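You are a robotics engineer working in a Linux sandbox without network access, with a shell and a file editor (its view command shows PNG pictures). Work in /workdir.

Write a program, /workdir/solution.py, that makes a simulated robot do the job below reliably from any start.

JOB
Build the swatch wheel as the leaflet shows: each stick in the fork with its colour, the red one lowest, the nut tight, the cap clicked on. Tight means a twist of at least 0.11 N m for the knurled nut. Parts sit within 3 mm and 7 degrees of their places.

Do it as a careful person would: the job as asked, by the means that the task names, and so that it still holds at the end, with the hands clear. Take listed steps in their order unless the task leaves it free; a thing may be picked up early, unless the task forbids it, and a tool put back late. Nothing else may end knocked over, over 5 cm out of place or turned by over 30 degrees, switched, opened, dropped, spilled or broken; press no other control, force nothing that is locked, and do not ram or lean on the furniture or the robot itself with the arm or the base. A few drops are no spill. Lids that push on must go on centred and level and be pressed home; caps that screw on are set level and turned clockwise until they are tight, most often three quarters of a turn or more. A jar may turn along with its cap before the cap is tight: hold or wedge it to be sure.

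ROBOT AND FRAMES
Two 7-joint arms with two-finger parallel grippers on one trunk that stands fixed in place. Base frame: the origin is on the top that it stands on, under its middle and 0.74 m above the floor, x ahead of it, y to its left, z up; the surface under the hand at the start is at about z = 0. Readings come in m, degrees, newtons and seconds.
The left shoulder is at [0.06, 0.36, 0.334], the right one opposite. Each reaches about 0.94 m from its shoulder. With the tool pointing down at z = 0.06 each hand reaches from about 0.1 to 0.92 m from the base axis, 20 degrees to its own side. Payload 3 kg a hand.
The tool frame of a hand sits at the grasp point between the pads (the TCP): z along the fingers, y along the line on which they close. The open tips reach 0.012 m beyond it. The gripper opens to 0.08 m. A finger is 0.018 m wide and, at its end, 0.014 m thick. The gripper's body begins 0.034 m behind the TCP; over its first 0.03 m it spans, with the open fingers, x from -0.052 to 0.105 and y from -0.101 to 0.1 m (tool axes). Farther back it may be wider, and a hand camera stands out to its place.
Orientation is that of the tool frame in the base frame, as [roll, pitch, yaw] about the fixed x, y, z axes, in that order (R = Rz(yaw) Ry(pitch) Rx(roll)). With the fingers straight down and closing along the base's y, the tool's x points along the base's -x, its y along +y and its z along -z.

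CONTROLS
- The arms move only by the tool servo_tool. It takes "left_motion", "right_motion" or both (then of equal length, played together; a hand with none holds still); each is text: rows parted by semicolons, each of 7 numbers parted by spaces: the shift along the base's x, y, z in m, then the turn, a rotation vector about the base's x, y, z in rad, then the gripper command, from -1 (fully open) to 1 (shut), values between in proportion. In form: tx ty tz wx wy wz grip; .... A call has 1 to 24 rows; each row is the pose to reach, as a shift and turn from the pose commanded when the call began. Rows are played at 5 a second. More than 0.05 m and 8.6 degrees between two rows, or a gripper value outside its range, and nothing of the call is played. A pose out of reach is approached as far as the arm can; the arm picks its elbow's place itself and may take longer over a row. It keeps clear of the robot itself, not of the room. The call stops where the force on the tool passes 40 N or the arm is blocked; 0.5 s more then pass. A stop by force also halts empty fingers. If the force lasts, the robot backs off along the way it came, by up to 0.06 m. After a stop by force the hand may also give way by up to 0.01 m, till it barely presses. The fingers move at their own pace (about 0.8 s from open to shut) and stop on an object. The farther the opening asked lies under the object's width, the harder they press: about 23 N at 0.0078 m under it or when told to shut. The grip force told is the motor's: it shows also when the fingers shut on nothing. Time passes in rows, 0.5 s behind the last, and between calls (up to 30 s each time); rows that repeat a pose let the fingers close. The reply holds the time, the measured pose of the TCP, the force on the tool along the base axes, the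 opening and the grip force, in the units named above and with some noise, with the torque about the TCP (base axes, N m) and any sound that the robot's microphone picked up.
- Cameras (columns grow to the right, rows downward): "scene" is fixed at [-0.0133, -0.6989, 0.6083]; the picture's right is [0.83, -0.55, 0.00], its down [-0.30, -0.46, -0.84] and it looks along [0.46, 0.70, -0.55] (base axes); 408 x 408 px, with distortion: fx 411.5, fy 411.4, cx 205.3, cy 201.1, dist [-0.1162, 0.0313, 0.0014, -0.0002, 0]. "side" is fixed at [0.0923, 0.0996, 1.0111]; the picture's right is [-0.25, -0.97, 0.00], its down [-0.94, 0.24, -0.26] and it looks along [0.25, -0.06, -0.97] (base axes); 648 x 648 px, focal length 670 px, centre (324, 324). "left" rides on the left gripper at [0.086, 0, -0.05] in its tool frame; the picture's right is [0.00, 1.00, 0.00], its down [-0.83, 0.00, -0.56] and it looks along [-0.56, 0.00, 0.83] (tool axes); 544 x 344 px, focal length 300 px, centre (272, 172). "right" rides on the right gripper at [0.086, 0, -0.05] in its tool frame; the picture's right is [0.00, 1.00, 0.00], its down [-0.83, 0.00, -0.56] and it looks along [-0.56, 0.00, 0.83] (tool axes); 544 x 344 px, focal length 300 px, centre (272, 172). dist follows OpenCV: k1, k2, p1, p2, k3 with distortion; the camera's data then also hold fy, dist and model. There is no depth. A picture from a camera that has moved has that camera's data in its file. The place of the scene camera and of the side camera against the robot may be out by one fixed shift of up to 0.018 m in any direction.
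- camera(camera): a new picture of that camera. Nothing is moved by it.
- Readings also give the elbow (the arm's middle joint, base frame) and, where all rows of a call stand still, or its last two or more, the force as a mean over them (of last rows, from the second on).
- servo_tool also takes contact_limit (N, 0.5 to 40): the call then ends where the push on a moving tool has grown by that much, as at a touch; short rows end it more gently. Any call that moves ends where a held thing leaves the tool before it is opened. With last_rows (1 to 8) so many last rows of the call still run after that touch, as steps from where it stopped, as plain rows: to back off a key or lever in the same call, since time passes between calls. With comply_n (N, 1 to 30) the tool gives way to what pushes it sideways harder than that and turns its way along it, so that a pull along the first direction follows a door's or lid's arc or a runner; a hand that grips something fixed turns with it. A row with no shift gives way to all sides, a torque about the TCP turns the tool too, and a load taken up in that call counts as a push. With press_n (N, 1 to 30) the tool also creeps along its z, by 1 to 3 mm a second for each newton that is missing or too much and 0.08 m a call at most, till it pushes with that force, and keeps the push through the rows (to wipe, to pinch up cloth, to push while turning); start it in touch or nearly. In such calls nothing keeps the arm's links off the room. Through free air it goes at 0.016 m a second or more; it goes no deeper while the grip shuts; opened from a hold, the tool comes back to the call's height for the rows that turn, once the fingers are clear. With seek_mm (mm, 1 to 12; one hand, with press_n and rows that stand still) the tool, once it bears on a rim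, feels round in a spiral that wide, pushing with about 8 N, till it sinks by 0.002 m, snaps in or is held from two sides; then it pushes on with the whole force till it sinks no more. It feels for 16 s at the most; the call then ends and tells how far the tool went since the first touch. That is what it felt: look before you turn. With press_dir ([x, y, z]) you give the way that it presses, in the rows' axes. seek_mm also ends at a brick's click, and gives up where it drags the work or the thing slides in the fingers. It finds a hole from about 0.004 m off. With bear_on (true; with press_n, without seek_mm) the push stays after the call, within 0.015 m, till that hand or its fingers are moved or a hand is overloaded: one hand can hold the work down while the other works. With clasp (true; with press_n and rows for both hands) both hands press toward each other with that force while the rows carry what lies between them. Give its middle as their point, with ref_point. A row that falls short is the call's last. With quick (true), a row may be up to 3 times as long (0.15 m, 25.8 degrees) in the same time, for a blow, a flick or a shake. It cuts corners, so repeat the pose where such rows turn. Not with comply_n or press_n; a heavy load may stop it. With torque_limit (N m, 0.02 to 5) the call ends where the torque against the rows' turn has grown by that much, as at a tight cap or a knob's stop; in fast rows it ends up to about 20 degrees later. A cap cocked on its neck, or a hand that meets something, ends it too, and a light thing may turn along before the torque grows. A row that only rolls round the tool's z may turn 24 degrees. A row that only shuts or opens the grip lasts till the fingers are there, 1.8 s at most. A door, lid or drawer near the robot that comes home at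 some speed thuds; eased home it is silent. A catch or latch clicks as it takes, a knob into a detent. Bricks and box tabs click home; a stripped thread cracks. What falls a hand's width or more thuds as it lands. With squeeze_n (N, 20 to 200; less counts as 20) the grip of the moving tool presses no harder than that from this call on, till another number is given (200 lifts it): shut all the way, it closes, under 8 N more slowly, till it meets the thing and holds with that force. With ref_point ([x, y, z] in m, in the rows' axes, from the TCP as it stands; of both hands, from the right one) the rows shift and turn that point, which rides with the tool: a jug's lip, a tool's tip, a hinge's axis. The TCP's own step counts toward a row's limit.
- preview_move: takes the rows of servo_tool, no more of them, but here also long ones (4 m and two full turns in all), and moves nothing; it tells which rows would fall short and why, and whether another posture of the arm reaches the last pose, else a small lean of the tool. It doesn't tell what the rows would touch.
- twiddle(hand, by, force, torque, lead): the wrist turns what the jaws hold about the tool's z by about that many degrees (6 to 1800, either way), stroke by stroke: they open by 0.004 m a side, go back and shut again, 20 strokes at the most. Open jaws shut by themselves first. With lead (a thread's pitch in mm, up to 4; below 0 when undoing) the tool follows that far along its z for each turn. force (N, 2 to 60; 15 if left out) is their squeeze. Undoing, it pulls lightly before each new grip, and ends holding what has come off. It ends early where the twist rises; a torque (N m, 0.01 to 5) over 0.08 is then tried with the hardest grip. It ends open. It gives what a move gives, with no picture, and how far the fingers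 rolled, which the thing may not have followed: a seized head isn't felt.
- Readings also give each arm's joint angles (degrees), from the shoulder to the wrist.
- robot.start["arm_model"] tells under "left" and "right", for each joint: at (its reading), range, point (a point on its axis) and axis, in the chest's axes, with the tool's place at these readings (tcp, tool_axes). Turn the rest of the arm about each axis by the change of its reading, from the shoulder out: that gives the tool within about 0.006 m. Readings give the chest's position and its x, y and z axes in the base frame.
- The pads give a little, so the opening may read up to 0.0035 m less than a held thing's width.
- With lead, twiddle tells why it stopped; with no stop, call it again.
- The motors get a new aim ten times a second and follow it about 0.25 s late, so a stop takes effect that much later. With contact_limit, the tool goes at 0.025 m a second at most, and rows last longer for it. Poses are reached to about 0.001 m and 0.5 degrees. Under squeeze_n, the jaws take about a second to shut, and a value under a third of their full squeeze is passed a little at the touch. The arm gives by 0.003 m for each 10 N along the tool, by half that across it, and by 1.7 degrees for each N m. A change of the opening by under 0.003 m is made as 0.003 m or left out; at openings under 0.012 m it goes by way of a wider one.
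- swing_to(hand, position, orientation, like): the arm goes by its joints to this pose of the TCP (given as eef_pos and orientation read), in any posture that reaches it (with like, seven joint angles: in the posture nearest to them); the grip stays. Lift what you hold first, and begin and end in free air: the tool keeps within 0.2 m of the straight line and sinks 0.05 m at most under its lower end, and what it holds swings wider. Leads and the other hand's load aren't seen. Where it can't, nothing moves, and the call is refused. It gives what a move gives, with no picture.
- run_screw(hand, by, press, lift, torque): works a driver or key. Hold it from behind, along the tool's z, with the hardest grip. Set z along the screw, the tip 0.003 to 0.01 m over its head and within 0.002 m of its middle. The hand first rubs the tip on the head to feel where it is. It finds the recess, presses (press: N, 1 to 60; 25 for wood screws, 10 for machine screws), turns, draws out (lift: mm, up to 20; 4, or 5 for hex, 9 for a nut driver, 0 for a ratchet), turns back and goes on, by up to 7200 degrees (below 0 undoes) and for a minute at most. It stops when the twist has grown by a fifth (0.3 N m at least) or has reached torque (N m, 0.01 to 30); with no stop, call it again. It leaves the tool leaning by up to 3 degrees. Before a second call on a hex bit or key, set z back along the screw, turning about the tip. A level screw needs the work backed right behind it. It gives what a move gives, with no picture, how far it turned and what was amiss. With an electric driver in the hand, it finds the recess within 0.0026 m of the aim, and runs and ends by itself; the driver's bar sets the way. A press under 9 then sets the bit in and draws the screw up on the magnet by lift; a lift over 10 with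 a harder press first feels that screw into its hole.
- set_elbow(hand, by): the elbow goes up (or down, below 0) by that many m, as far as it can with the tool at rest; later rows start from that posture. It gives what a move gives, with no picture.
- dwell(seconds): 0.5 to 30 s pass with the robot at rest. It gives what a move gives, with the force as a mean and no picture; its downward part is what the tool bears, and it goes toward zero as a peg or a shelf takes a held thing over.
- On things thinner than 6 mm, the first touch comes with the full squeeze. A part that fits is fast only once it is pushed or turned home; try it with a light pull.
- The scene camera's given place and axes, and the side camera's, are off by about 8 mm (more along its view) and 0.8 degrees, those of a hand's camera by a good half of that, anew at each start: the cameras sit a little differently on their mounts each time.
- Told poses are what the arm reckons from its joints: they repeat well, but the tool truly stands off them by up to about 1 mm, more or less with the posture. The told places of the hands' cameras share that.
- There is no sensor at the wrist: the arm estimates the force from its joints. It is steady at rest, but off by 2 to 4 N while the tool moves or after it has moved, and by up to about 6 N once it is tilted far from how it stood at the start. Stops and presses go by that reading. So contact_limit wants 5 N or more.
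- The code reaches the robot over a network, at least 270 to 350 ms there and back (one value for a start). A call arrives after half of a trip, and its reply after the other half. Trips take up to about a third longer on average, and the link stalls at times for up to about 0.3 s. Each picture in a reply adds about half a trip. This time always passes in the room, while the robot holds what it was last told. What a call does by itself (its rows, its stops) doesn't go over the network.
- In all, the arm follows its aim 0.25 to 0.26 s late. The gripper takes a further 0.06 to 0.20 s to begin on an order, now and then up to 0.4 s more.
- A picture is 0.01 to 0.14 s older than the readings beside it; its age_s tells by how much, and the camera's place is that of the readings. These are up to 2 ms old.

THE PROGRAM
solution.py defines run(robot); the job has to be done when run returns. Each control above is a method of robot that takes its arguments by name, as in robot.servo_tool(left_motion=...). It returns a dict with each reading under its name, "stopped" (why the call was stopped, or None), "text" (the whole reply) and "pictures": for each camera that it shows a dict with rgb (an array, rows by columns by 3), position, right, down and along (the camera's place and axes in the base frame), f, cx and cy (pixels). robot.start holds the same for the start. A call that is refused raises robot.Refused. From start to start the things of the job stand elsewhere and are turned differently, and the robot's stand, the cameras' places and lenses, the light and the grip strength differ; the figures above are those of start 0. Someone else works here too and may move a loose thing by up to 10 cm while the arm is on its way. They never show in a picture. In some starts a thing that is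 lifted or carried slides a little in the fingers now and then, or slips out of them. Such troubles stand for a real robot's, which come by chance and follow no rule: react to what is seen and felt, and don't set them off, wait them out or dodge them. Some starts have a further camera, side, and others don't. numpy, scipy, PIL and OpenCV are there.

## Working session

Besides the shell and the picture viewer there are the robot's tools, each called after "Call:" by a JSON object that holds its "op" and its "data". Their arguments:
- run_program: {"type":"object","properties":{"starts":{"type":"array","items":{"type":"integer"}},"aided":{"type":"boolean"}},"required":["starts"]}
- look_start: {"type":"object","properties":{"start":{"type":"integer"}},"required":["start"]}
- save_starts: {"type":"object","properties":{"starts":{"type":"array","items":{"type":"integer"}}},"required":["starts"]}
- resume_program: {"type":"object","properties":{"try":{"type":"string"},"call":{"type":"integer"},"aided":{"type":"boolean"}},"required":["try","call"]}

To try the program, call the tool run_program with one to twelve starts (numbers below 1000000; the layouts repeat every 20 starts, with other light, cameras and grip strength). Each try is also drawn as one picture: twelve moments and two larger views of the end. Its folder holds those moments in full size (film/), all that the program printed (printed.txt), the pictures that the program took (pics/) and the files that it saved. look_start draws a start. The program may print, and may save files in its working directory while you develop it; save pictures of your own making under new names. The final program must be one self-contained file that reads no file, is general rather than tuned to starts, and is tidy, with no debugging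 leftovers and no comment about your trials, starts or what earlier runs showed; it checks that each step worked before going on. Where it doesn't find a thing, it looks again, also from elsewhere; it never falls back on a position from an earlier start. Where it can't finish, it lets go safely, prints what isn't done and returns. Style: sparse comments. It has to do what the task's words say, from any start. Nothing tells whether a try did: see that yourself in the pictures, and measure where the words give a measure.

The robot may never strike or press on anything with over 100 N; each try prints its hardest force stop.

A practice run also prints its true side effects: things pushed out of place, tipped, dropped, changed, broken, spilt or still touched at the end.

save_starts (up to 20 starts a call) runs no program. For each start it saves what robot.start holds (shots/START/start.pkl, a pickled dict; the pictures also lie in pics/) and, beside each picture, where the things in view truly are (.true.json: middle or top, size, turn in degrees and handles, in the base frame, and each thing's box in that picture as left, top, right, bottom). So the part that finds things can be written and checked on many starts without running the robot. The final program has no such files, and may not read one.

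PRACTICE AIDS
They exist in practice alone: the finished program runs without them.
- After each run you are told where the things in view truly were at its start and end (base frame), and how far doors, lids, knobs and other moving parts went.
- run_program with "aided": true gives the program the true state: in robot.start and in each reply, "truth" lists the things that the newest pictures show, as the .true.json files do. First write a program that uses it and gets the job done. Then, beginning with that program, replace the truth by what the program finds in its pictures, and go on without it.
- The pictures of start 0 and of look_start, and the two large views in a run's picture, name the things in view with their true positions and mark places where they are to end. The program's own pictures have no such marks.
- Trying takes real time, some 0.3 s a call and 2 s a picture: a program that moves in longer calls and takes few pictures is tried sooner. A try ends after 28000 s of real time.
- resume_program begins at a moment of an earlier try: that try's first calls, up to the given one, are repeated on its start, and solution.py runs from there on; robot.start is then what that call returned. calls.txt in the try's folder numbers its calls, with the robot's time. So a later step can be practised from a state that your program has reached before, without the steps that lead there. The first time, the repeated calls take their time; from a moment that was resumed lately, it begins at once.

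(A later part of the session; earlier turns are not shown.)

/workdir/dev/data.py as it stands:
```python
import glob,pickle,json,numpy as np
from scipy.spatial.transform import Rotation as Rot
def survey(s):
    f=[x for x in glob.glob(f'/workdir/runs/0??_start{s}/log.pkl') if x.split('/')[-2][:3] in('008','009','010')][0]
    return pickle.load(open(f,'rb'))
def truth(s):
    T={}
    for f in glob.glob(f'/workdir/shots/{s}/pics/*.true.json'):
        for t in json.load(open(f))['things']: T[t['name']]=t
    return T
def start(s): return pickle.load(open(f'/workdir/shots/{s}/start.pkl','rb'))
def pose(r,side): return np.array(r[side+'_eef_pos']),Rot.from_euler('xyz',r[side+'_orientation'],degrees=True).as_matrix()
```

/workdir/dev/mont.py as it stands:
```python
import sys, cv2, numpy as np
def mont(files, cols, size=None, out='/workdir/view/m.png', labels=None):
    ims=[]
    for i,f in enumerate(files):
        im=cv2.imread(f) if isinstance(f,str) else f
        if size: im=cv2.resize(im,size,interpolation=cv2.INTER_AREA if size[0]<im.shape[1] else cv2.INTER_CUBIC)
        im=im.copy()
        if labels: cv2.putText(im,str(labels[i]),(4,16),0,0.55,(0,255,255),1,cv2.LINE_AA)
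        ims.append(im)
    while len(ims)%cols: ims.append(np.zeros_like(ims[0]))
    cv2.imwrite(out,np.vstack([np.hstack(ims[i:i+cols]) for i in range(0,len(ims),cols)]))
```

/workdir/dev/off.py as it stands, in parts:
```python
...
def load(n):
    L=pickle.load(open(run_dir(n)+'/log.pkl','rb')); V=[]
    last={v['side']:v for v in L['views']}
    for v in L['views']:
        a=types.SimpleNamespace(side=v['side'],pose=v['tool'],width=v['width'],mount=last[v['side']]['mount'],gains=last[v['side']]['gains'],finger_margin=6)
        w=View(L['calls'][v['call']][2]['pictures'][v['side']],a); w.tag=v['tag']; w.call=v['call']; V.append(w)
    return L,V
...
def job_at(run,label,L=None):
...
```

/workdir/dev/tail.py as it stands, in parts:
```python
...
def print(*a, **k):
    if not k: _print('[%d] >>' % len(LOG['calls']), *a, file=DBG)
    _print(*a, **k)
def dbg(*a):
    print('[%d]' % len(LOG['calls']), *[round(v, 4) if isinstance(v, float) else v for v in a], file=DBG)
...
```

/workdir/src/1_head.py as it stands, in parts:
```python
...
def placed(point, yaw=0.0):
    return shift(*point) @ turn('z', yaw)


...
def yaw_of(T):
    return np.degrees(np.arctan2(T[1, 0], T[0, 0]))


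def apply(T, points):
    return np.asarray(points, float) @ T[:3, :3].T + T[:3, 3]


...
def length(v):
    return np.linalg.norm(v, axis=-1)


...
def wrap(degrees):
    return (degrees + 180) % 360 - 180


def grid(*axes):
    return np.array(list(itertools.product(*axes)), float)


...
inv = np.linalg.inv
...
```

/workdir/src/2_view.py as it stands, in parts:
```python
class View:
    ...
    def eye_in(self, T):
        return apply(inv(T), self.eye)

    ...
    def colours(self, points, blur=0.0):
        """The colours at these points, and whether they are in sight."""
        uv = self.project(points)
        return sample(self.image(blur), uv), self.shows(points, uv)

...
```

```bash
cd /workdir; cat dev/tail.py; cat dev/sk.sh; cat dev/off.py; cat dev/ed.py
```

```text
import pickle, sys, time, traceback
np.set_printoptions(precision=2, suppress=True, linewidth=200)
LOG = dict(calls=[], views=[])
import io
DBG = io.StringIO()
_print = print
def print(*a, **k):
    if not k: _print('[%d] >>' % len(LOG['calls']), *a, file=DBG)
    _print(*a, **k)
def dbg(*a):
    print('[%d]' % len(LOG['calls']), *[round(v, 4) if isinstance(v, float) else v for v in a], file=DBG)
def dbg_view(v):
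    f = sys._getframe(2)
    LOG['views'].append(dict(call=len(LOG['calls']) - 1, side=v.arm.side, tool=v.tool, width=v.width, mount=v.arm.mount, gains=v.arm.gains, tag='%s:%d' % (f.f_code.co_name, f.f_lineno)))
    dbg('view', len(LOG['views']) - 1, f.f_code.co_name)
class Recorder:
    def __init__(s, robot, start):
        s.robot, s.Refused, s.start = robot, robot.Refused, start
        LOG['start'] = start
    def __getattr__(s, name):
        def call(**kw):
            try: r = getattr(s.robot, name)(**kw)
            except s.Refused as e: r = str(e)
            LOG['calls'].append((name, kw, r))
            if isinstance(r, str): raise s.Refused(r)
            return r
        return call
class _P(pickle.Pickler):
    def persistent_id(s, o):
        if isinstance(o, Recorder): return 'robot'
        if isinstance(o, type) and o.__name__ in ('Job', 'Arm', 'Room', 'View', 'Lookout', 'Planner', 'Grasp', 'Plan'): return o.__name__
    def reducer_override(s, o):
        if type(o).__name__ in ('Job', 'Arm', 'Room', 'View', 'Lookout', 'Planner'): return object.__new__, (type(o),), o.__dict__
        return NotImplemented
def freeze(job):
    f = io.BytesIO(); _P(f).dump(job); return f.getvalue()
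def thaw(data, robot):
    class U(pickle.Unpickler):
        def persistent_load(s, p): return robot if p == 'robot' else globals()[p]
    return U(io.BytesIO(data)).load()
LOG['snaps'] = {}
def snap(job, name):
    LOG['snaps'][name] = (len(LOG['calls']), len(LOG['views']), freeze(job)); dbg('==== STEP', name)
_attempt, _steps, _init = Job.attempt, Job.steps, Job.__init__
def label(step):
    w = step.title.split()
    return {'find': 'survey', 'lay': 'ready ' + w[2], 'fit': w[2], 'tighten': 'tighten', 'click': 'press', 'clear': 'end'}[w[0]]
def attempt(self, step):
    snap(self, label(step)); return _attempt(self, step)
Job.attempt = attempt
_run = run
def run(robot):
    old = pickle.load(open(REPLAY[0], 'rb')) if REPLAY else None
    rec = Recorder(robot, old['start'] if old else robot.start)
    if old:
        n, nv, data = old['snaps'][REPLAY[1]]
        LOG['calls'], LOG['views'] = old['calls'][:n], old['views'][:nv]
        def init(self, robot):
            _init(self, robot); other = thaw(data, robot)
            for a, b in list(zip(self.room.arms, other.room.arms)) + [(getattr(self, n), getattr(other, n)) for n in ('room', 'lookout', 'planner')]:
                for k, v in a.__dict__.items(): b.__dict__.setdefault(k, v)
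            self.__dict__.update(other.__dict__)
        def steps(self):
            S = list(_steps(self)); names = [label(s) for s in S]
            S = S[names.index(REPLAY[1]):]
            return [s for s in S[:globals().get('STEPS', 99)]]
        Job.__init__, Job.steps = init, steps
    try: _run(rec)
    except Exception: print(traceback.format_exc()[-600:])
    finally:
        pickle.dump(LOG, open('log.pkl', 'wb')); open('dbg.txt', 'w').write(DBG.getvalue())
        print('calls', len(LOG['calls']), 'views', len(LOG['views']), 'cpu', round(time.process_time()))
Grasp.__new__.__defaults__=(None,)
#!/bin/bash
# sk.sh "SETTINGS" [RUN LABEL] : soak build
cd /workdir; dev/build.sh "$2" "$3"; echo -e "$1" >> solution.py; cat dev/soak.py >> solution.py; python3 -m py_compile solution.py
import sys,glob,pickle,time,types; sys.path.insert(0,'/workdir/dev')
import numpy as np, cv2
dbg=dbg_view=lambda *a,**k:None
for f in sorted(glob.glob('/workdir/src/[1-8]*.py')): exec(compile(open(f).read(),f,'exec'))
from data import survey,truth,start
from mont import mont
np.set_printoptions(precision=2,suppress=True,linewidth=170)
def told_pose(r,side):
    T=shift(*r[side+'_eef_pos']); T[:3,:3]=Rotation.from_euler('xyz',r[side+'_orientation'],degrees=True).as_matrix(); return T
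def told_cam(p):
    T=shift(*p['position']); T[:3,:3]=Rotation.from_matrix(np.c_[p['right'],p['down'],p['along']]).as_matrix(); return T
def old_views(log):
    arms={}; out=[]
    for l in log:
        side=l['side']; pic=l['pic'] if 'pic' in l else l['pictures'][side]; T=told_pose(l['arm'],side)
        if side not in arms:
            m=np.median(pic['rgb'].reshape(-1,3),0)/TABLE_TINT
            arms[side]=types.SimpleNamespace(mount=inv(T)@told_cam(pic),gains=(m.mean()/m).astype('float32'),finger_margin=50,side=side)
        a=arms[side]; a.pose=T; a.width=l['arm'][side+'_gripper_width']; out.append(View(pic,a))
    return out
def draw(view,items,k=1,crop=None,rot=True):
    im=cv2.resize((255*(np.clip(view.image(),0,255)/255)**.8).astype('uint8')[:,:,::-1],None,fx=k,fy=k,interpolation=cv2.INTER_CUBIC)
    for P,col in items:
        for u,v in (view.project(P)+.5)*k-.5:
            if 0<=u<im.shape[1]-1 and 0<=v<im.shape[0]-1: im[int(round(v)),int(round(u))]=col
    if crop is not None:
        u,v=((view.project(np.array(crop[0]))+.5)*k).astype(int); im=cv2.getRectSubPix(im,crop[1],(float(u),float(v)))
    return cv2.rotate(im,cv2.ROTATE_180) if rot else im
def run_dir(n): return sorted(glob.glob('/workdir/runs/%s*'%n))[-1]
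def load(n):
    L=pickle.load(open(run_dir(n)+'/log.pkl','rb')); V=[]
    last={v['side']:v for v in L['views']}
    for v in L['views']:
        a=types.SimpleNamespace(side=v['side'],pose=v['tool'],width=v['width'],mount=last[v['side']]['mount'],gains=last[v['side']]['gains'],finger_margin=6)
        w=View(L['calls'][v['call']][2]['pictures'][v['side']],a); w.tag=v['tag']; w.call=v['call']; V.append(w)
    return L,V
def pts(T,o): return apply(T,o[:,:3])
def show(V,idx,cols=3,k=1,out='/workdir/view/a.png'):
    mont([draw(V[i],[]) for i in idx],cols,None if cols<=3 else (1632//cols,1032//cols),out,['%d %s'%(i,V[i].tag) for i in idx])
def recal(L,V,B=None,upto=None,verbose=False):
    B=L['base'] if B is None else B
    for side in ('left','right'):
        W=[v for v in V if v.arm.side==side]; seen=[]
        for v in W:
            if upto is not None and v.call>upto: continue
            b,sh=fit_base(v,B,loose=True)
            if sh>.75 and v.colours(pts(b,base_outline(v,b,())))[1].mean()>.55: seen.append((v.tool,inv(v.camera)@b))
        told=W[0].arm.mount
        def misses(x):
            rows=[x[:3]/.01,x[3:6]/.015,x[8:9]/.0002]
            for tool,base in seen:
                e=inv(placed(x[6:9],x[9]))@tool@nudged(told,x)@base; far=length(base[:3,3])**2
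                rows+=[e[:3,3]/(.0003+far*np.array([.003,.003,.008])),rotvec(e)/(.015,.015,.003)]
            return np.concatenate(rows)
        f=least_squares(misses,np.r_[np.zeros(6),B[:3,3],yaw_of(B)],loss='soft_l1',x_scale=[.001]*9+[.1])
        if verbose: print(side,len(seen),f.x[:9]*1e3,'cost %.1f'%f.cost)
        for v in W: v.arm.mount=nudged(told,f.x)
    return placed((*f.x[6:8],0),f.x[9])
def zoom(v,c,outl,size=270,span=.04):
    k=size/(span*300/length(v.eye-c)); im=draw(v,[],k,(c,(size,size)),rot=False)
    for P,col in outl:
        for u in (v.project(P)-v.project(c))*k+(size-1)/2: cv2.circle(im,tuple(int(round(a)) for a in u),1,col,-1)
    return cv2.rotate(im,cv2.ROTATE_180)
def zpart(v,kind,T,**k): return zoom(v,middle_of(kind,T),[(pts(T,part_outline(kind,v.eye_in(T))),(0,0,255))],**k)
def states(n):
    L,V=load(n); S=pickle.load(open(run_dir(n)+'/states.pkl','rb'))
    for v,s in zip(V,S): v.s=types.SimpleNamespace(**s); v.run=n; v.arm.holds,v.arm.held=s['holds'],s['held']
    return L,V
RUNS=['036_start101','036_start102','036_start105','036_start115']+['038_start%d'%s for s in (103,106,107,108,109,110,111)]
def dataset(f='/workdir/dev/held.pkl'):
    out=[]
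    for d in pickle.load(open(f,'rb')):
        v=object.__new__(View); v.__dict__.update(d); out.append(v)
    return out
def job_at(run,label,L=None):
    import io
    L=L or pickle.load(open(run_dir(run)+'/log.pkl','rb')); rb=types.SimpleNamespace(start=L['start'],Refused=KeyError)
    class U(pickle.Unpickler):
        def persistent_load(s,p): return rb if p=='robot' else globals()[p]
    job=U(io.BytesIO(L['snaps'][label][2])).load(); fresh=Job(rb)
    for a,b in list(zip(fresh.room.arms,job.room.arms))+[(getattr(fresh,n),getattr(job,n)) for n in ('room','lookout','planner')]+[(fresh,job)]:
        for k,v in a.__dict__.items(): b.__dict__.setdefault(k,v)
    return job
def desc(p): return p and '%s%d%s@%.0f(%.1f)'%(p.arm.side[0],p.grasp.lean,'s'*p.grasp.shallow,p.grasp.pose[0,3]*1e3,p.cost)
Grasp.__new__.__defaults__=(None,)
def sub(path, a, b, n=1):
    s=open(path).read(); assert s.count(a)>=1, (path,a); open(path,'w').write(s.replace(a,b) if n==0 else s.replace(a,b,n))
def between(path, a, b, new):
    s=open(path).read(); i=s.index(a); j=s.index(b,i) if b else len(s); open(path,'w').write(s[:i]+new+s[j:])
H,W,T,S,A,K,P,J=['/workdir/src/%s.py'%n for n in ('1_head','2_view','3_things','4_strays','5_arm','6_look','7_plan','8_job')]
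```

```bash
cd /workdir; grep -v "^\[[0-9]*\]   [lr] " runs/065_start312/dbg.txt | head -120 | cut -c1-170; ls runs/065_start312 runs/065_start312/* | head -20
```

```text
[0] ==== STEP survey
[7] view 0 view_from
[11] view 1 view_from
[15] view 2 view_from
[19] view 3 view_from
[22] view 4 view_from
[25] view 5 view_from
[28] view 6 view_from
[31] view 7 view_from
[34] view 8 view_from
[37] view 9 view_from
[40] view 10 view_from
[40] calibration right [ -3.2    0.34   5.78  -4.73  -7.96   0.46 370.11   0.04   0.03] 
 [[  0.02   0.06   0.08   0.17  -0.01  -1.03]
 [  0.38  -0.18   0.    -0.03   0.08  -0.3 ]
 [ -0.16   0.2    0.42  -0.07   0.1    0.14]
 [  0.31   0.11  -0.05   0.16  -0.14   0.12]
 [ -0.44  -0.04   0.04   0.05   0.01  -0.06]
 [  0.17  -0.18  -0.29   0.2   -0.06  -0.24]
 [  0.17   0.15   0.03   0.1    0.03   0.27]
 [ -0.41  -0.18   0.41   0.2    0.09  -0.25]
 [  0.12   0.09   0.41  -0.53   0.2  966.25]]
[45] view 11 view_from
[50] view 12 view_from
[53] view 13 view_from
[56] view 14 view_from
[59] view 15 view_from
[62] view 16 view_from
[65] view 17 view_from
[68] view 18 view_from
[68] calibration right [ -3.33   0.42   5.73  -4.27  -7.65   2.6  370.07  -0.01   0.  ] 
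 [[  0.05   0.11   0.35  -0.04   0.07  -0.27]
 [  0.03   0.04  -0.17   0.16  -0.09   0.04]
 [ -0.06  -0.01  -0.12  -0.06  -0.08  -0.21]
 [  0.13  -0.1   -0.31   0.2   -0.07  -0.29]
 [ -0.1   -0.14   0.08   0.21   0.01  -0.12]
 [  0.04   0.     0.2    0.27   0.14  -0.18]
 [ -0.11   0.27   0.64  -0.33   0.08 966.05]]
[73] view 19 view_from
[78] view 20 view_from
[81] view 21 view_from
[84] view 22 view_from
[87] view 23 view_from
[90] view 24 view_from
[93] view 25 view_from
[96] view 26 view_from
[96] calibration right [ -3.34   0.09   5.71  -5.71  -7.87   3.18 370.01  -0.06   0.03] 
 [[  0.01   0.05   0.53   0.03   0.1   -0.36]
 [  0.15   0.13   0.     0.2   -0.09  -0.2 ]
 [ -0.04  -0.5   -0.14  -0.03   0.08   0.01]
 [ -0.37   0.31  -0.37   0.19  -0.07  -0.14]
 [  0.71  -0.3    0.27   0.23  -0.13   0.02]
 [ -0.21   0.39   0.22   0.3   -0.03  -0.38]
 [ -0.25  -0.14   0.6   -0.38   0.22 965.95]]
[101] view 27 view_from
[101] >> Setback: the right camera could not be calibrated
[104] view 28 view_from
[108] view 29 view_from
[112] view 30 view_from
[116] view 31 view_from
[119] view 32 view_from
[122] view 33 view_from
[125] view 34 view_from
[128] view 35 view_from
[131] view 36 view_from
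[134] view 37 view_from
[137] view 38 view_from
[137] calibration right [  0.08   0.02   0.1    0.21  -0.13  -2.59 370.01  -0.03   0.01] 
 [[ -0.01   0.25   0.11   0.15   0.07  -0.39]
 [ -0.24  -0.11   0.15  -0.13   0.1    0.01]
 [  0.28   0.41   0.35  -0.15  -0.02  -0.46]
 [ -0.02  -0.03  -0.02   0.13  -0.12  -0.1 ]
 [  0.21  -0.33  -0.02   0.01  -0.02   0.08]
 [ -0.3   -0.02  -0.22   0.17  -0.02  -0.12]
 [  0.19  -0.27   0.18   0.1   -0.05   0.08]
 [ -0.07   0.47  -0.25   0.24  -0.01  -0.19]
 [ -0.17  -0.08   0.49  -0.46   0.21 966.16]]
[142] view 39 view_from
[147] view 40 view_from
[150] view 41 view_from
[153] view 42 view_from
[156] view 43 view_from
[159] view 44 view_from
[162] view 45 view_from
[165] view 46 view_from
[165] calibration right [  0.04  -0.     0.04  -0.    -0.06  -2.41 370.02  -0.02   0.02] 
 [[  0.12  -0.19   0.57  -0.2   -0.04  -0.26]
 [  0.08   0.14  -0.11   0.17  -0.08  -0.12]
 [ -0.13  -0.1    0.08   0.01   0.05  -0.14]
 [ -0.13   0.08  -0.33   0.19  -0.05  -0.16]
 [  0.43   0.04   0.24   0.15  -0.04  -0.28]
 [ -0.34  -0.01  -0.04   0.19  -0.05  -0.07]
 [  0.03  -0.07   0.63  -0.48   0.24 966.04]]
[170] view 47 view_from
[175] view 48 view_from
[178] view 49 view_from
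[181] view 50 view_from
[184] view 51 view_from
[187] view 52 view_from
[190] view 53 view_from
[193] view 54 view_from
[193] calibration right [  0.     0.18   0.1    0.63   0.11  -2.36 370.11   0.03   0.01] 
 [[ -0.1   -0.03   0.6   -0.22   0.04  -0.26]
 [ -0.04   0.04  -0.28   0.17  -0.08   0.12]
 [  0.12  -0.04  -0.22   0.05   0.01  -0.2 ]
 [ -0.07   0.12   0.02   0.15  -0.07  -0.47]
 [  0.4   -0.27   0.19   0.13  -0.09   0.17]
 [ -0.27   0.21  -0.09   0.25   0.15  -0.47]
 [ -0.12  -0.06   0.62  -0.35   0.27 966.05]]
[198] view 55 view_from
[198] >> Setback: the right camera could not be calibrated
[201] view 56 view_from
[205] view 57 view_from
[209] view 58 view_from
[213] view 59 view_from
[216] view 60 view_from
[219] view 61 view_from
[222] view 62 view_from
[225] view 63 view_from
[228] view 64 view_from
runs/065_start312/calls.txt
runs/065_start312/dbg.txt
runs/065_start312/film.png
runs/065_start312/printed.txt
runs/065_start312/solution.py

runs/065_start312:
calls.txt
dbg.txt
film.png
printed.txt
solution.py
```

```bash
cd /workdir; cat > dev/seg.sh <<'E'
#!/bin/bash
# seg.sh RUN DROPNO [maxlines] : the dbg lines of one drop
f=$(ls -d /workdir/runs/$1* | head -1)/dbg.txt
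awk -v n="drop$2 " 'index($0,"==== STEP "n){p=1;print;next} p&&/==== STEP/{exit} p{print}' $f | grep -vE '^\[[0-9]+\] (view |base |route|on pin|colour)' | grep -vE '^\[[0-9]+\]   [lr] .*\] *$' | sed -E 's/ q \[[^]]*\]//; s/  +/ /g' | cut -c1-${W:-190} | head -${3:-60}
E
chmod +x dev/seg.sh; for r in runs/065_*; do echo "== $r"; cat $r/printed.txt | cut -c1-220; done; dev/seg.sh 065_start312 10 40
```

```text
== runs/065_start312
Setback: the right camera could not be calibrated
Setback: the right camera could not be calibrated
D3 yellow [r335 k3.9 z22 t23] F moved OK
D10 cap [?] touch [?] touch [?] touch [?] touch [?] touch [?] touch FAIL
Not done: fit the cap, click the cap on.
calls 1880 views 426 cpu 358
== runs/065_start313
D2 collar [r159 k3.5 z9 t90] [r159 k3.5 z9 t90] D [r172 k3.6 z6 t180] OK
D3 red [r40 k2.9 z29 t19] F moved OK
D8 washer [r111 k1.3 z4 t0] D [r185 k0.9 z4 t0] OK
D10 nut [r155 k10.1 z6 t0] [r40 k8.0 z47 t172] F [r40 k8.0 z47 t172 err226] the right arm cannot swing there: it found no way  [r155 k10.1 z6 t0] the right arm cannot swing there: it found no way  [r155 k10.2 z6 t0] OK
D12 cap [?] F touch [?] F touch [?] F touch [?] F touch [?] F touch [?] F touch FAIL
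Not done: fit the cap, click the cap on.
calls 2003 views 421 cpu 569
== runs/065_start314
D9 nut [r356 k10.9 z6 t0 err83] T OK
D11 cap [?] unreach [?] unreach [?] unreach [?] unreach [?] unreach [?] unreach FAIL
Not done: fit the cap, click the cap on.
calls 1565 views 346 cpu 742
== runs/065_start315
Setback: the left arm was stopped on its way: stopped (left hand): the held thing left the tool; the commanded pose is now the measured one
D1 collar [r164 k3.0 z12 t0 err27] [r164 k3.0 z12 t0 err475] D the right arm finds no clear way [r164 k3.0 z12 t0 err479] moved [r164 k3.0 z12 t0 err570] moved [r164 k3.0 z12 t0 err479] moved [r164 k3.0 z12 t0 err580] th
Not done: fit the collar, fit the red stick, fit the orange stick, fit the yellow stick, fit the green stick, fit the teal stick, fit the blue stick, fit the purple stick, fit the pink stick, fit the white stick, fit the
calls 932 views 211 cpu 832
== runs/065_start316
Setback: the grey stick slipped out of the fingers
D2 collar [r203 k8.4 z9 t90 err4] OK
D3 teal [r268 k9.8 z13 t169] F [r292 k9.0 z1 t178] T left F OK
D4 purple [r74 k8.7 z14 t0] F [r285 k9.0 z1 t178] T slip OK
Setback notin
Setback left
D13 nut [r44 k11.0 z18 t0] unreach [r44 k10.9 z18 t0 err4] unreach [r43 k10.9 z18 t0 err4] unreach [r44 k11.0 z18 t0 err7] unreach [r43 k11.0 z18 t0 err5] unreach [r43 k11.0 z18 t0] unreach FAIL
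Not done: fit the nut, tighten the nut, fit the cap, click the cap on.
calls 2033 views 418 cpu 667
== runs/065_start317
D1 collar [r178 k6.5 z9 t90] moved [r178 k6.5 z9 t90 err342] miss [r179 k6.5 z9 t90 err347] moved [r178 k6.5 z9 t90 err346] miss [r179 k6.5 z9 t90 err344] miss [r179 k6.5 z9 t90 err384] miss FAIL
Not done: fit the collar, fit the red stick, fit the orange stick, fit the yellow stick, fit the green stick, fit the teal stick, fit the blue stick, fit the purple stick, fit the pink stick, fit the white stick, fit the
calls 566 views 121 cpu 168
== runs/065_start318
D1 collar [r142 k2.8 z9 t90 err3] OK
D5 pink [r170 k8.3 z2 t0] moved touch touch touch touch touch FAIL
Not done: fit the pink stick, fit the white stick, fit the beige stick, fit the brown stick, fit the grey stick, fit the black stick, fit the washer, fit the nut, tighten the nut, fit the cap, click the cap on.
calls 886 views 200 cpu 173
== runs/065_start319
D2 collar [r170 k1.4 z9 t90 err3] OK
Setback moved
D8 nut [r107 k2.6 z6 t0 err3] D [r186 k3.0 z6 t0] OK
D9 nut [r411 k2.5 z6 t0] [r411 k2.5 z6 t0] D [r412 k2.5 z6 t0] [r412 k2.5 z6 t0] D [r412 k2.5 z6 t0] [r412 k2.5 z6 t0] D the left hand did not get through: fell short [r413 k2.5 z6 t0] [r413 k2.5 z6 t0] D the left hand d
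Not done: fit the nut, tighten the nut, fit the cap, click the cap on.
calls 1499 views 305 cpu 535
== runs/065_start322
D7 grey [r25 k0.4 z33 t134] unreach [r25 k0.4 z33 t134] unreach [r25 k0.4 z33 t134] unreach [r25 k0.4 z33 t134] unreach [r25 k0.4 z33 t134] unreach [r25 k0.4 z33 t134] unreach FAIL
Not done: fit the grey stick, fit the black stick, fit the washer, fit the nut, tighten the nut, fit the cap, click the cap on.
calls 1112 views 237 cpu 367
== runs/065_start325
Setback notin
Setback moved
D11 nut [r193 k9.0 z6 t0 err60] T OK
D12 nut [r105 k8.1 z6 t180] F [r105 k8.1 z6 t180 err130] T OK
The swatch wheel is built.
calls 1880 views 392 cpu 303
[1651] ==== STEP drop10 cap
[1651] SOAK D9 cap [?] F [?] OK
[1671] TRUTH [?]
[1685] examine cap (array([ 420.47, -142.59, 0.2 ]), array([-0., 0., 1.])) [0.86 0.47 0.4 0.87 0.43 0.44 0.86 0.47 0.39]
[1685] PLAN cap right 1.5 lean 0 [ 0. 0. 14.] False [ 31.07 4.5 -0. 152.52 0. 22.99 -88.93] [ 49.33 9.68 0. 142.38 0. 27.94 49.33]
[1689] part cap [ 420.76 -142.57 0.23] [0.3 0.02 0.03] 0.8601
[1691] part cap [ 420.61 -142. 0.07] [-0.15 0.57 -0.16] 0.9022
[1692] r [ 420.6 -142. 18.3] w 0.0296 F [1.6 1.4 0.3] stopped in row 9 (right hand): the force on the tool changed by as much as was asked; the commanded pose now lies on the row's line, as 
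[1692] >> Setback the right hand did not get through: stopped in row 9 (right hand): the force on the tool changed by as much as was asked; the commanded pose now lies on the row's line, as 
[1708] TRUTH [?]
[1719] examine cap (array([ 420.57, -142.45, 0.18]), array([-0., 0., 1.])) [0.86 0.49 0.47 0.86 0.52 0.45 0.86 0.53 0.46]
[1719] PLAN cap left 1.94 lean 0 [ 0. 0. 14.] False [ 54.34 29.19 0. 112.16 -0. 38.66 -5.66] [ 49.27 9.58 0. 142.53 0. 27.9 49.27]
[1726] part cap [ 420.65 -141.97 0.28] [0.08 0.48 0.1 ] 0.8943
[1728] part cap [ 420.35 -142.25 0.31] [-0.29 -0.27 0.02] 0.6968
[1729] l [ 420.5 -141.4 18.3] w 0.0289 F [2. 0. 4.1] stopped in row 10 (left hand): the force on the tool changed by as much as was asked; the commanded pose now lies on the row's line, as f
[1729] >> Setback the left hand did not get through: stopped in row 10 (left hand): the force on the tool changed by as much as was asked; the commanded pose now lies on the row's line, as f
[1748] TRUTH [?]
[1759] examine cap (array([ 420.55, -142.47, 0.19]), array([-0., -0., 1.])) [0.84 0.49 0.43 0.84 0.5 0.47 0.84 0.51 0.47]
[1759] PLAN cap right 3.0 lean 0 [ 0. 0. 14.] False [ 31.08 4.52 -0. 152.49 0. 22.99 -88.92] [ 49.31 9.68 0. 142.39 0. 27.94 49.32]
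[1763] part cap [ 420.66 -142.48 0.23] [ 0.11 -0. 0.04] 0.8641
[1765] part cap [ 420.8 -142.48 0.14] [ 0.13 -0. -0.09] 0.9097
[1766] r [ 421.3 -142.8 18. ] w 0.0289 F [1.8 1.4 0.2] stopped in row 10 (right hand): the force on the tool changed by as much as was asked; the commanded pose now lies on the row's line, a
[1766] >> Setback the right hand did not get through: stopped in row 10 (right hand): the force on the tool changed by as much as was asked; the commanded pose now lies on the row's line, as
[1782] TRUTH [?]
[1793] examine cap (array([ 420.54, -142.34, 0.16]), array([-0., 0., 1.])) [0.86 0.48 0.46 0.86 0.51 0.49 0.86 0.47 0.5 ]
[1793] PLAN cap left 3.44 lean 0 [ 0. 0. 14.] False [ 54.34 29.18 0. 112.18 -0. 38.65 -5.66] [ 49.27 9.55 0. 142.58 0. 27.88 49.26]
[1800] part cap [ 420.63 -142.11 0.27] [0.09 0.23 0.11] 0.8971
[1802] part cap [ 420.62 -141.89 0.36] [-0.01 0.22 0.09] 0.7071
[1803] l [ 421. -141.2 18.3] w 0.0296 F [ 1.5 -0.5 2.6] stopped in row 10 (left hand): the force on the tool changed by as much as was asked; the commanded pose now lies on the row's line, a
[1803] >> Setback the left hand did not get through: stopped in row 10 (left hand): the force on the tool changed by as much as was asked; the commanded pose now lies on the row's line, as f
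[1822] TRUTH [?]
[1833] examine cap (array([ 420.47, -142.36, 0.13]), array([-0., 0., 1.])) [0.87 0.49 0.47 0.87 0.51 0.47 0.87 0.47 0.51]
[1833] PLAN cap right 4.5 lean 0 [ 0. 0. 14.] False [ 31.1 4.53 -0. 152.49 0. 22.98 -88.9 ] [ 49.34 9.68 0. 142.39 0. 27.94 49.34]
[1837] part cap [ 420.88 -142.48 0.16] [ 0.41 -0.12 0.03] 0.8771
[1839] part cap [ 421.06 -142.7 0.01] [ 0.18 -0.23 -0.15] 0.9046
[1840] r [ 420.9 -142.9 18.5] w 0.0296 F [2.1 1.4 1.5] stopped in row 10 (right hand): the force on the tool changed by as much as was asked; the commanded pose now lies on the row's line, a
[1840] >> Setback the right hand did not get through: stopped in row 10 (right hand): the force on the tool changed by as much as was asked; the commanded pose now lies on the row's line, as
[1856] TRUTH [?]
[1867] examine cap (array([ 420.6 , -142.29, 0.24]), array([-0., -0., 1.])) [0.85 0.49 0.45 0.86 0.49 0.46 0.86 0.48 0.51]
[1867] PLAN cap left 4.94 lean 0 [ 0. 0. 14.] False [ 54.33 29.17 0. 112.18 -0. 38.66 -5.67] [ 49.27 9.59 0. 142.52 0. 27.9 49.27]
```

```bash
cd /workdir; ls shots | head -30; ls shots/12 shots/12/pics 2>/dev/null; cat dev/data.py; python3 - <<'E'
import sys; sys.path.insert(0,'dev')
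from data import *
for s in (12,18):
    t=truth(s)
    for x in (t.values() if isinstance(t,dict) else t):
        print(s,{k:v for k,v in x.items() if k!='box'})
E
grep -m1 "found" runs/065_start312/dbg.txt; grep -m1 "found" runs/065_start318/dbg.txt; dev/seg.sh 065_start318 5 14
```

```text
0
1
10
11
12
13
14
15
16
17
18
19
2
3
4
5
6
7
8
9
shots/12:
pics
start.pkl

shots/12/pics:
000_left.json
000_left.png
000_left.true.json
000_right.json
000_right.png
000_right.true.json
000_scene.json
000_scene.png
000_scene.true.json
000_side.json
000_side.png
000_side.true.json
import glob,pickle,json,numpy as np
from scipy.spatial.transform import Rotation as Rot
def survey(s):
    f=[x for x in glob.glob(f'/workdir/runs/0??_start{s}/log.pkl') if x.split('/')[-2][:3] in('008','009','010')][0]
    return pickle.load(open(f,'rb'))
def truth(s):
    T={}
    for f in glob.glob(f'/workdir/shots/{s}/pics/*.true.json'):
        for t in json.load(open(f))['things']: T[t['name']]=t
    return T
def start(s): return pickle.load(open(f'/workdir/shots/{s}/start.pkl','rb'))
def pose(r,side): return np.array(r[side+'_eef_pos']),Rot.from_euler('xyz',r[side+'_orientation'],degrees=True).as_matrix()
12 {'name': 'hub collar', 'centre': [0.211, 0.271, 0.006], 'size': [0.019, 0.019, 0.012], 'yaw': -145.0, 'tilt': 0, 'foot_top_z': [0.0, 0.012]}
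12 {'name': 'red display stick', 'centre': [0.458, 0.296, 0.018], 'size': [0.126, 0.015, 0.005], 'yaw': -2.0, 'tilt': 0, 'foot_top_z': [0.016, 0.021]}
12 {'name': 'orange display stick', 'centre': [0.337, -0.181, 0.018], 'size': [0.126, 0.015, 0.005], 'yaw': -17.0, 'tilt': 0, 'foot_top_z': [0.016, 0.021]}
12 {'name': 'yellow display stick', 'centre': [0.461, 0.392, 0.018], 'size': [0.126, 0.015, 0.005], 'yaw': -2.0, 'tilt': 0, 'foot_top_z': [0.016, 0.021]}
12 {'name': 'green display stick', 'centre': [0.455, 0.232, 0.018], 'size': [0.126, 0.015, 0.005], 'yaw': -2.0, 'tilt': 0, 'foot_top_z': [0.016, 0.021]}
12 {'name': 'teal display stick', 'centre': [0.318, -0.242, 0.018], 'size': [0.126, 0.015, 0.005], 'yaw': -17.0, 'tilt': 0, 'foot_top_z': [0.016, 0.021]}
12 {'name': 'blue display stick', 'centre': [0.459, 0.328, 0.018], 'size': [0.126, 0.015, 0.005], 'yaw': -2.0, 'tilt': 0, 'foot_top_z': [0.016, 0.021]}
12 {'name': 'purple display stick', 'centre': [0.347, -0.15, 0.018], 'size': [0.126, 0.015, 0.005], 'yaw': -17.0, 'tilt': 0, 'foot_top_z': [0.016, 0.021]}
12 {'name': 'pink display stick', 'centre': [0.3, -0.303, 0.018], 'size': [0.126, 0.015, 0.005], 'yaw': -17.0, 'tilt': 0, 'foot_top_z': [0.016, 0.021]}
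12 {'name': 'white display stick', 'centre': [0.456, 0.264, 0.018], 'size': [0.126, 0.015, 0.005], 'yaw': -2.0, 'tilt': 0, 'foot_top_z': [0.016, 0.021]}
12 {'name': 'beige display stick', 'centre': [0.328, -0.211, 0.018], 'size': [0.126, 0.015, 0.005], 'yaw': -17.0, 'tilt': 0, 'foot_top_z': [0.016, 0.021]}
12 {'name': 'brown display stick', 'centre': [0.46, 0.36, 0.018], 'size': [0.126, 0.015, 0.005], 'yaw': -2.0, 'tilt': 0, 'foot_top_z': [0.016, 0.021]}
12 {'name': 'grey display stick', 'centre': [0.454, 0.2, 0.018], 'size': [0.126, 0.015, 0.005], 'yaw': -2.0, 'tilt': 0, 'foot_top_z': [0.016, 0.021]}
12 {'name': 'black display stick', 'centre': [0.309, -0.272, 0.018], 'size': [0.126, 0.015, 0.005], 'yaw': -17.0, 'tilt': 0, 'foot_top_z': [0.016, 0.021]}
12 {'name': 'hub washer', 'centre': [0.508, 0.067, 0.004], 'size': [0.027, 0.027, 0.008], 'yaw': -42.0, 'tilt': 0, 'foot_top_z': [0.0, 0.008]}
12 {'name': 'knurled nut', 'centre': [0.495, -0.012, 0.006], 'size': [0.026, 0.026, 0.012], 'yaw': 36.0, 'tilt': 0, 'foot_top_z': [0.0, 0.012]}
18 {'name': 'hub collar', 'centre': [0.334, 0.051, 0.006], 'size': [0.019, 0.019, 0.012], 'yaw': 36.0, 'tilt': 0, 'foot_top_z': [0.0, 0.012]}
18 {'name': 'red display stick', 'centre': [0.45, 0.091, 0.018], 'size': [0.126, 0.015, 0.005], 'yaw': -12.0, 'tilt': 0, 'foot_top_z': [0.016, 0.021]}
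18 {'name': 'orange display stick', 'centre': [0.427, -0.366, 0.018], 'size': [0.126, 0.015, 0.005], 'yaw': 15.0, 'tilt': 0, 'foot_top_z': [0.016, 0.021]}
18 {'name': 'yellow display stick', 'centre': [0.469, 0.185, 0.018], 'size': [0.126, 0.015, 0.005], 'yaw': -12.0, 'tilt': 0, 'foot_top_z': [0.016, 0.021]}
18 {'name': 'green display stick', 'centre': [0.436, 0.028, 0.018], 'size': [0.126, 0.015, 0.005], 'yaw': -12.0, 'tilt': 0, 'foot_top_z': [0.016, 0.021]}
18 {'name': 'teal display stick', 'centre': [0.443, -0.428, 0.018], 'size': [0.126, 0.015, 0.005], 'yaw': 15.0, 'tilt': 0, 'foot_top_z': [0.016, 0.021]}
18 {'name': 'blue display stick', 'centre': [0.456, 0.122, 0.018], 'size': [0.126, 0.015, 0.005], 'yaw': -12.0, 'tilt': 0, 'foot_top_z': [0.016, 0.021]}
18 {'name': 'purple display stick', 'centre': [0.419, -0.335, 0.018], 'size': [0.126, 0.015, 0.005], 'yaw': 15.0, 'tilt': 0, 'foot_top_z': [0.016, 0.021]}
18 {'name': 'pink display stick', 'centre': [0.46, -0.49, 0.018], 'size': [0.126, 0.015, 0.005], 'yaw': 15.0, 'tilt': 0, 'foot_top_z': [0.016, 0.021]}
18 {'name': 'white display stick', 'centre': [0.443, 0.059, 0.018], 'size': [0.126, 0.015, 0.005], 'yaw': -12.0, 'tilt': 0, 'foot_top_z': [0.016, 0.021]}
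18 {'name': 'beige display stick', 'centre': [0.435, -0.397, 0.018], 'size': [0.126, 0.015, 0.005], 'yaw': 15.0, 'tilt': 0, 'foot_top_z': [0.016, 0.021]}
18 {'name': 'brown display stick', 'centre': [0.463, 0.153, 0.018], 'size': [0.126, 0.015, 0.005], 'yaw': -12.0, 'tilt': 0, 'foot_top_z': [0.016, 0.021]}
18 {'name': 'grey display stick', 'centre': [0.43, -0.003, 0.018], 'size': [0.126, 0.015, 0.005], 'yaw': -12.0, 'tilt': 0, 'foot_top_z': [0.016, 0.021]}
18 {'name': 'black display stick', 'centre': [0.452, -0.459, 0.018], 'size': [0.126, 0.015, 0.005], 'yaw': 15.0, 'tilt': 0, 'foot_top_z': [0.016, 0.021]}
18 {'name': 'hub washer', 'centre': [0.269, 0.292, 0.004], 'size': [0.027, 0.027, 0.008], 'yaw': 16.0, 'tilt': 0, 'foot_top_z': [0.0, 0.008]}
18 {'name': 'knurled nut', 'centre': [0.295, -0.029, 0.006], 'size': [0.026, 0.026, 0.012], 'yaw': -11.0, 'tilt': 0, 'foot_top_z': [0.0, 0.012]}
[321] found 0 collar [211. 270.  -0.] washer [508.  67.  -0.] nut [495. -12.  -0.] cap [ 416. -442.    8.] red [402. 298.  17.] white [401. 266.  17.] blue [403. 330.  17.] teal [ 265. -226.   17.] black [ 255. -256.   17.] beige [ 274. -195.   17.] pink [ 246. -287.   17.] green [400. 234.  17.] brown [404. 362.  17.] orange [ 284. -164.   17.] grey [398. 202.  17.] yellow [405. 394.  17.] purple [ 293. -134.   17.]
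[72] found 0 collar [333.  50.  -0.] washer [268. 291.  -0.] nut [294. -28.  -0.] cap [ 497. -154.    8.] beige [ 381. -411.   17.] teal [ 389. -442.   17.] orange [ 373. -380.   17.] black [ 398. -473.   17.] blue [401. 134.  17.] red [395. 102.  17.] purple [ 365. -349.   17.] brown [408. 165.  17.] white [388.  71.  17.] pink [ 406. -504.   17.] yellow [414. 196.  17.] green [381.  40.  17.] grey [375.   8.  17.]
[700] ==== STEP drop5 pink
[714] guess pink [ 477.61 -280. 1.56] 1254.0673
[723] spot pink [-53.86 129.54 2.07] [ 1. -0.01 -0.01] [0.01 0.02 1. ] 1267.7968 0.9312
[723] TRUTH [r170 k8.3 z2 t0]
[723] PLAN pink left 2.63 lean 0 [40. 0. 12.] True [57.84 52.59 -0. 70.52 0. 56.89 57.32] [ 56.2 28.76 0. 110.58 0. 40.65 42.17]
[729] stick pink [-1. -0.61 -0.21] 0.9815 [1. 0.62 0.78]
[729] lettering 0.27948382 True
[731] stick pink [ 0.48 -0.94 0. ] 0.0602 [0.66 0.63 0.6 ]
[731] >> Setback the pink stick is not where it was
[746] guess pink [ 422.68 -289.28 0.99] 1274.676
[755] spot pink [ 1.16 137.63 1.96] [ 1. -0.03 -0.01] [ 0.01 -0.05 1. ] 1278.8533 0.9233
[755] TRUTH [r149 k9.0 z2 t0]
[755] PLAN pink right 3.5 lean 0 [100. 0. 12.] True [ 9.68 3.78 0. 153.93 -0. 22.28 11.45] [ 59. 17.48 0. 132.28 0. 30.24 14. ]
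[758] stick pink [0.22 0.06 0.03] 0.9545 [1.07 0.65 0.84]
```

```bash
cd /workdir; dev/seg.sh 065_start318 5 40 | tail -27; ls -la runs/*/log.pkl | awk '{print $5,$9}' | tail -40
```

```text
[758] stick pink [0.22 0.06 0.03] 0.9545 [1.07 0.65 0.84]
[758] lettering 0.34685317 False
[760] stick pink [-0.03 0.13 -0.16] 0.8958 [1.05 0.63 0.82]
[761] r [ 467.3 -290.6 18.1] w 0.0184 F [0.1 0.4 1.7] stopped in row 9 (right hand): the force on the tool changed by as much as was asked; the commanded pose now lies on the row's line, as 
[761] >> Setback the right hand did not get through: stopped in row 9 (right hand): the force on the tool changed by as much as was asked; the commanded pose now lies on the row's line, as f
[774] guess pink [ 422.89 -289.04 1.06] 1297.4257
[783] spot pink [ 1.19 137.53 1.91] [ 1. -0.03 -0.01] [0.01 0.03 1. ] 1293.8022 0.9325
[783] TRUTH [r149 k9.0 z2 t0]
[783] PLAN pink left 4.69 lean 0 [100. 0. 12.] True [57.94 55.43 -0. 65.32 0. 59.24 56.28] [ 44.76 -0.29 -0. 159.59 0.01 20.69 89.75]
[789] stick pink [-1. -0.27 0. ] 0.9565 [1.05 0.63 0.82]
[789] lettering 0.35487127 False
[791] stick pink [-0.75 -0.2 -0.18] 0.8958 [1.01 0.61 0.79]
[792] l [ 465.9 -291.8 17.7] w 0.0188 F [0.6 0.9 1. ] stopped in row 9 (left hand): the force on the tool changed by as much as was asked; the commanded pose now lies on the row's line, as f
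[792] >> Setback the left hand did not get through: stopped in row 9 (left hand): the force on the tool changed by as much as was asked; the commanded pose now lies on the row's line, as far
[807] guess pink [ 422.96 -289.24 1.1 ] 1303.8764
[816] spot pink [ 1.13 137.51 1.77] [ 1. -0.03 -0.01] [0.01 0.06 1. ] 1295.4995 0.9286
[816] TRUTH [r149 k9.0 z2 t0]
[816] PLAN pink right 5.0 lean 0 [100. 0. 12.] True [ 9.71 3.79 0. 153.92 -0. 22.28 11.4 ] [ 59. 17.48 0. 132.28 0. 30.24 14. ]
[819] stick pink [-0.05 0.08 0. ] 0.9545 [1.08 0.65 0.85]
[819] lettering 0.3513497 False
[821] stick pink [ 0.03 0.04 -0.16] 0.8958 [1.03 0.62 0.81]
[822] r [ 467.2 -290.3 18.2] w 0.0188 F [ 0.5 -0.2 2.3] stopped in row 9 (right hand): the force on the tool changed by as much as was asked; the commanded pose now lies on the row's line, a
[822] >> Setback the right hand did not get through: stopped in row 9 (right hand): the force on the tool changed by as much as was asked; the commanded pose now lies on the row's line, as f
[835] guess pink [ 422.82 -289.28 0.95] 1303.4603
[844] spot pink [ 1.15 137.6 1.67] [ 1. -0.03 -0.01] [0.01 0.02 1. ] 1295.6089 0.9286
[844] TRUTH [r149 k9.0 z2 t0]
[844] PLAN pink left 6.19 lean 0 [100. 0. 12.] True [57.95 55.5 -0. 65.21 0. 59.29 56.18] [ 44.76 -0.29 -0. 159.59 0.01 20.69 89.75]
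3382129 runs/009_start4/log.pkl
3382125 runs/009_start6/log.pkl
3382507 runs/009_start7/log.pkl
3382149 runs/009_start8/log.pkl
3382104 runs/009_start9/log.pkl
3382110 runs/010_start11/log.pkl
3382165 runs/010_start12/log.pkl
3382121 runs/010_start13/log.pkl
3382546 runs/010_start14/log.pkl
3382143 runs/010_start15/log.pkl
3382124 runs/010_start16/log.pkl
3382122 runs/010_start17/log.pkl
3382114 runs/010_start18/log.pkl
3382505 runs/010_start19/log.pkl
11963402 runs/012_start0/log.pkl
15360680 runs/013_start0/log.pkl
24446133 runs/015_start0/log.pkl
15936262 runs/016_start0/log.pkl
24982513 runs/017_start0/log.pkl
24986354 runs/017_start21/log.pkl
28380318 runs/017_start42/log.pkl
28949632 runs/017_start63/log.pkl
20464464 runs/017_start87/log.pkl
24448462 runs/018_start0/log.pkl
2963412 runs/019_start0/log.pkl
22845884 runs/021_start0/log.pkl
17148033 runs/022_start0/log.pkl
3064765 runs/024_start0/log.pkl
17494904 runs/035_start101/log.pkl
16131785 runs/035_start102/log.pkl
22629052 runs/035_start105/log.pkl
17474829 runs/035_start115/log.pkl
20596224 runs/040_start109/log.pkl
26833220 runs/041_start109/log.pkl
34314679 runs/048_start112/log.pkl
14297574 runs/053_start203/log.pkl
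22304467 runs/057_start224/log.pkl
19396145 runs/058_start224/log.pkl
35578284 runs/059_start224/log.pkl
34291807 runs/060_start224/log.pkl
```

View /workdir/runs/065_start312/film.png

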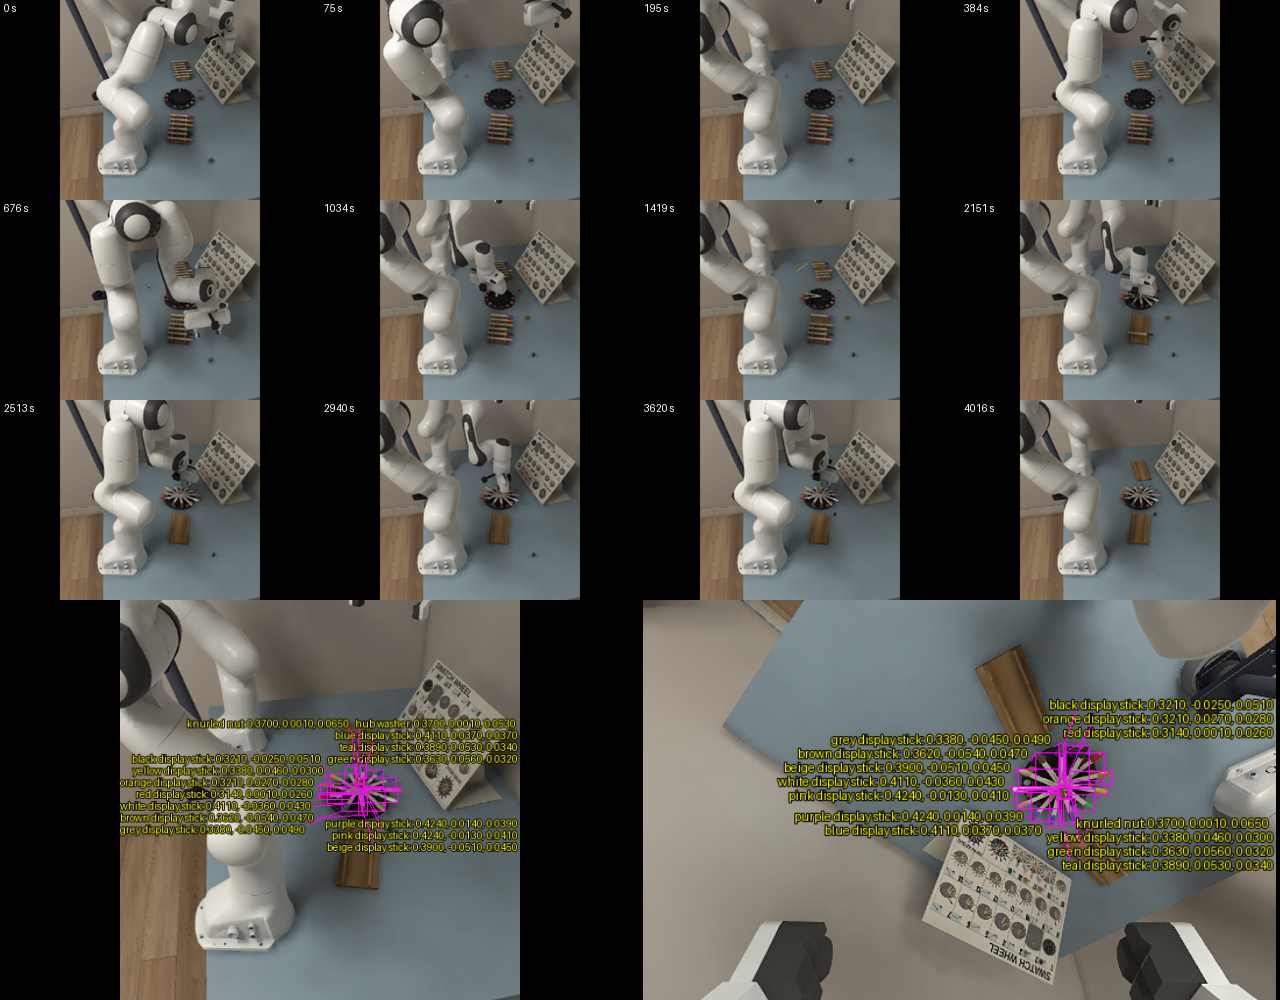

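```bash
cd /workdir/dev; cat > q1.py <<'E'
from off import *
for run in ('035_start101','053_start203','048_start112','057_start224'):
    try:
        L,V=load(run); print(run,len(V),list(L.get('snaps',{}))[:30])
    except Exception as e: print(run,e)
E
OMP_NUM_THREADS=1 python3 q1.py
```

```text
035_start101 20 ['survey', 'ready collar', 'ready red', 'ready orange', 'ready yellow', 'ready green', 'ready teal', 'ready blue', 'ready purple', 'ready pink', 'ready white', 'ready beige', 'ready brown', 'ready grey', 'ready black', 'ready washer', 'ready nut']
053_start203 20 ['survey', 'ready collar', 'end']
048_start112 55 ['red', 'orange', 'end']
057_start224 34 ['ready cap', 'end']
```

```bash
cd /workdir/dev; cat > q1.py <<'E'
from off import *
ims=[]
for run,lab in (('053_start203','ready collar'),('057_start224','ready cap')):
    L,V=load(run); job=job_at(run,lab,L); R=job.room
    racks=R.racks
    # groups
    G=[]
    for T in racks:
        for g in G:
            if abs(wrap(yaw_of(g[0])-yaw_of(T)))<3 and abs(apply(inv(g[0]),T[:3,3])[0])<0.006: g.append(T); break
        else: G.append([T])
    for g in G:
        ys=[apply(inv(g[0]),T[:3,3])[1] for T in g]; F=g[int(np.argmin(ys))]; F=placed(F[:3,3]*(1,1,0),np.mean([yaw_of(T) for T in g]))
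        print(run,len(g),np.sort(ys)-min(ys))
        c=apply(F,(0.05,0.09,0.006))
        v=min([v for v in V if v.colours(apply(F,grid((-.03,.14),(-.04,.23),[.006])))[1].all()],key=lambda v:length(v.eye-c))
        xs,yy=np.arange(-.04,.15,.0005),np.arange(-.05,.25,.0005)
        P=apply(F,grid(xs,yy,[0.006])).reshape(len(xs),len(yy),3)
        im=np.ascontiguousarray((255*(np.clip(v.colours(P)[0],0,255)/255)**.7).astype('uint8')[:,:,::-1])
        def px(x,y): return int((y+.05)/.0005),int((x+.04)/.0005)
        cv2.rectangle(im,px(-.008,-.028),px(.095,max(ys)-min(ys)+.028),(0,0,255),1)
        print(v.eye_in(F)); ims.append(im)
cv2.imwrite('/workdir/view/a.png',np.vstack([np.hstack(ims[:2]),np.hstack(ims[2:4])]))
E
OMP_NUM_THREADS=1 python3 q1.py
```

```text
053_start203 6 [0.   0.03 0.06 0.1  0.13 0.16]
[0.05 0.23 0.38]
053_start203 7 [0.   0.03 0.06 0.1  0.13 0.16 0.19]
[0.14 0.16 0.5 ]
057_start224 6 [0.   0.03 0.06 0.1  0.13 0.16]
[0.07 0.06 0.5 ]
057_start224 7 [0.   0.03 0.06 0.1  0.13 0.16 0.19]
[0.03 0.11 0.28]
```

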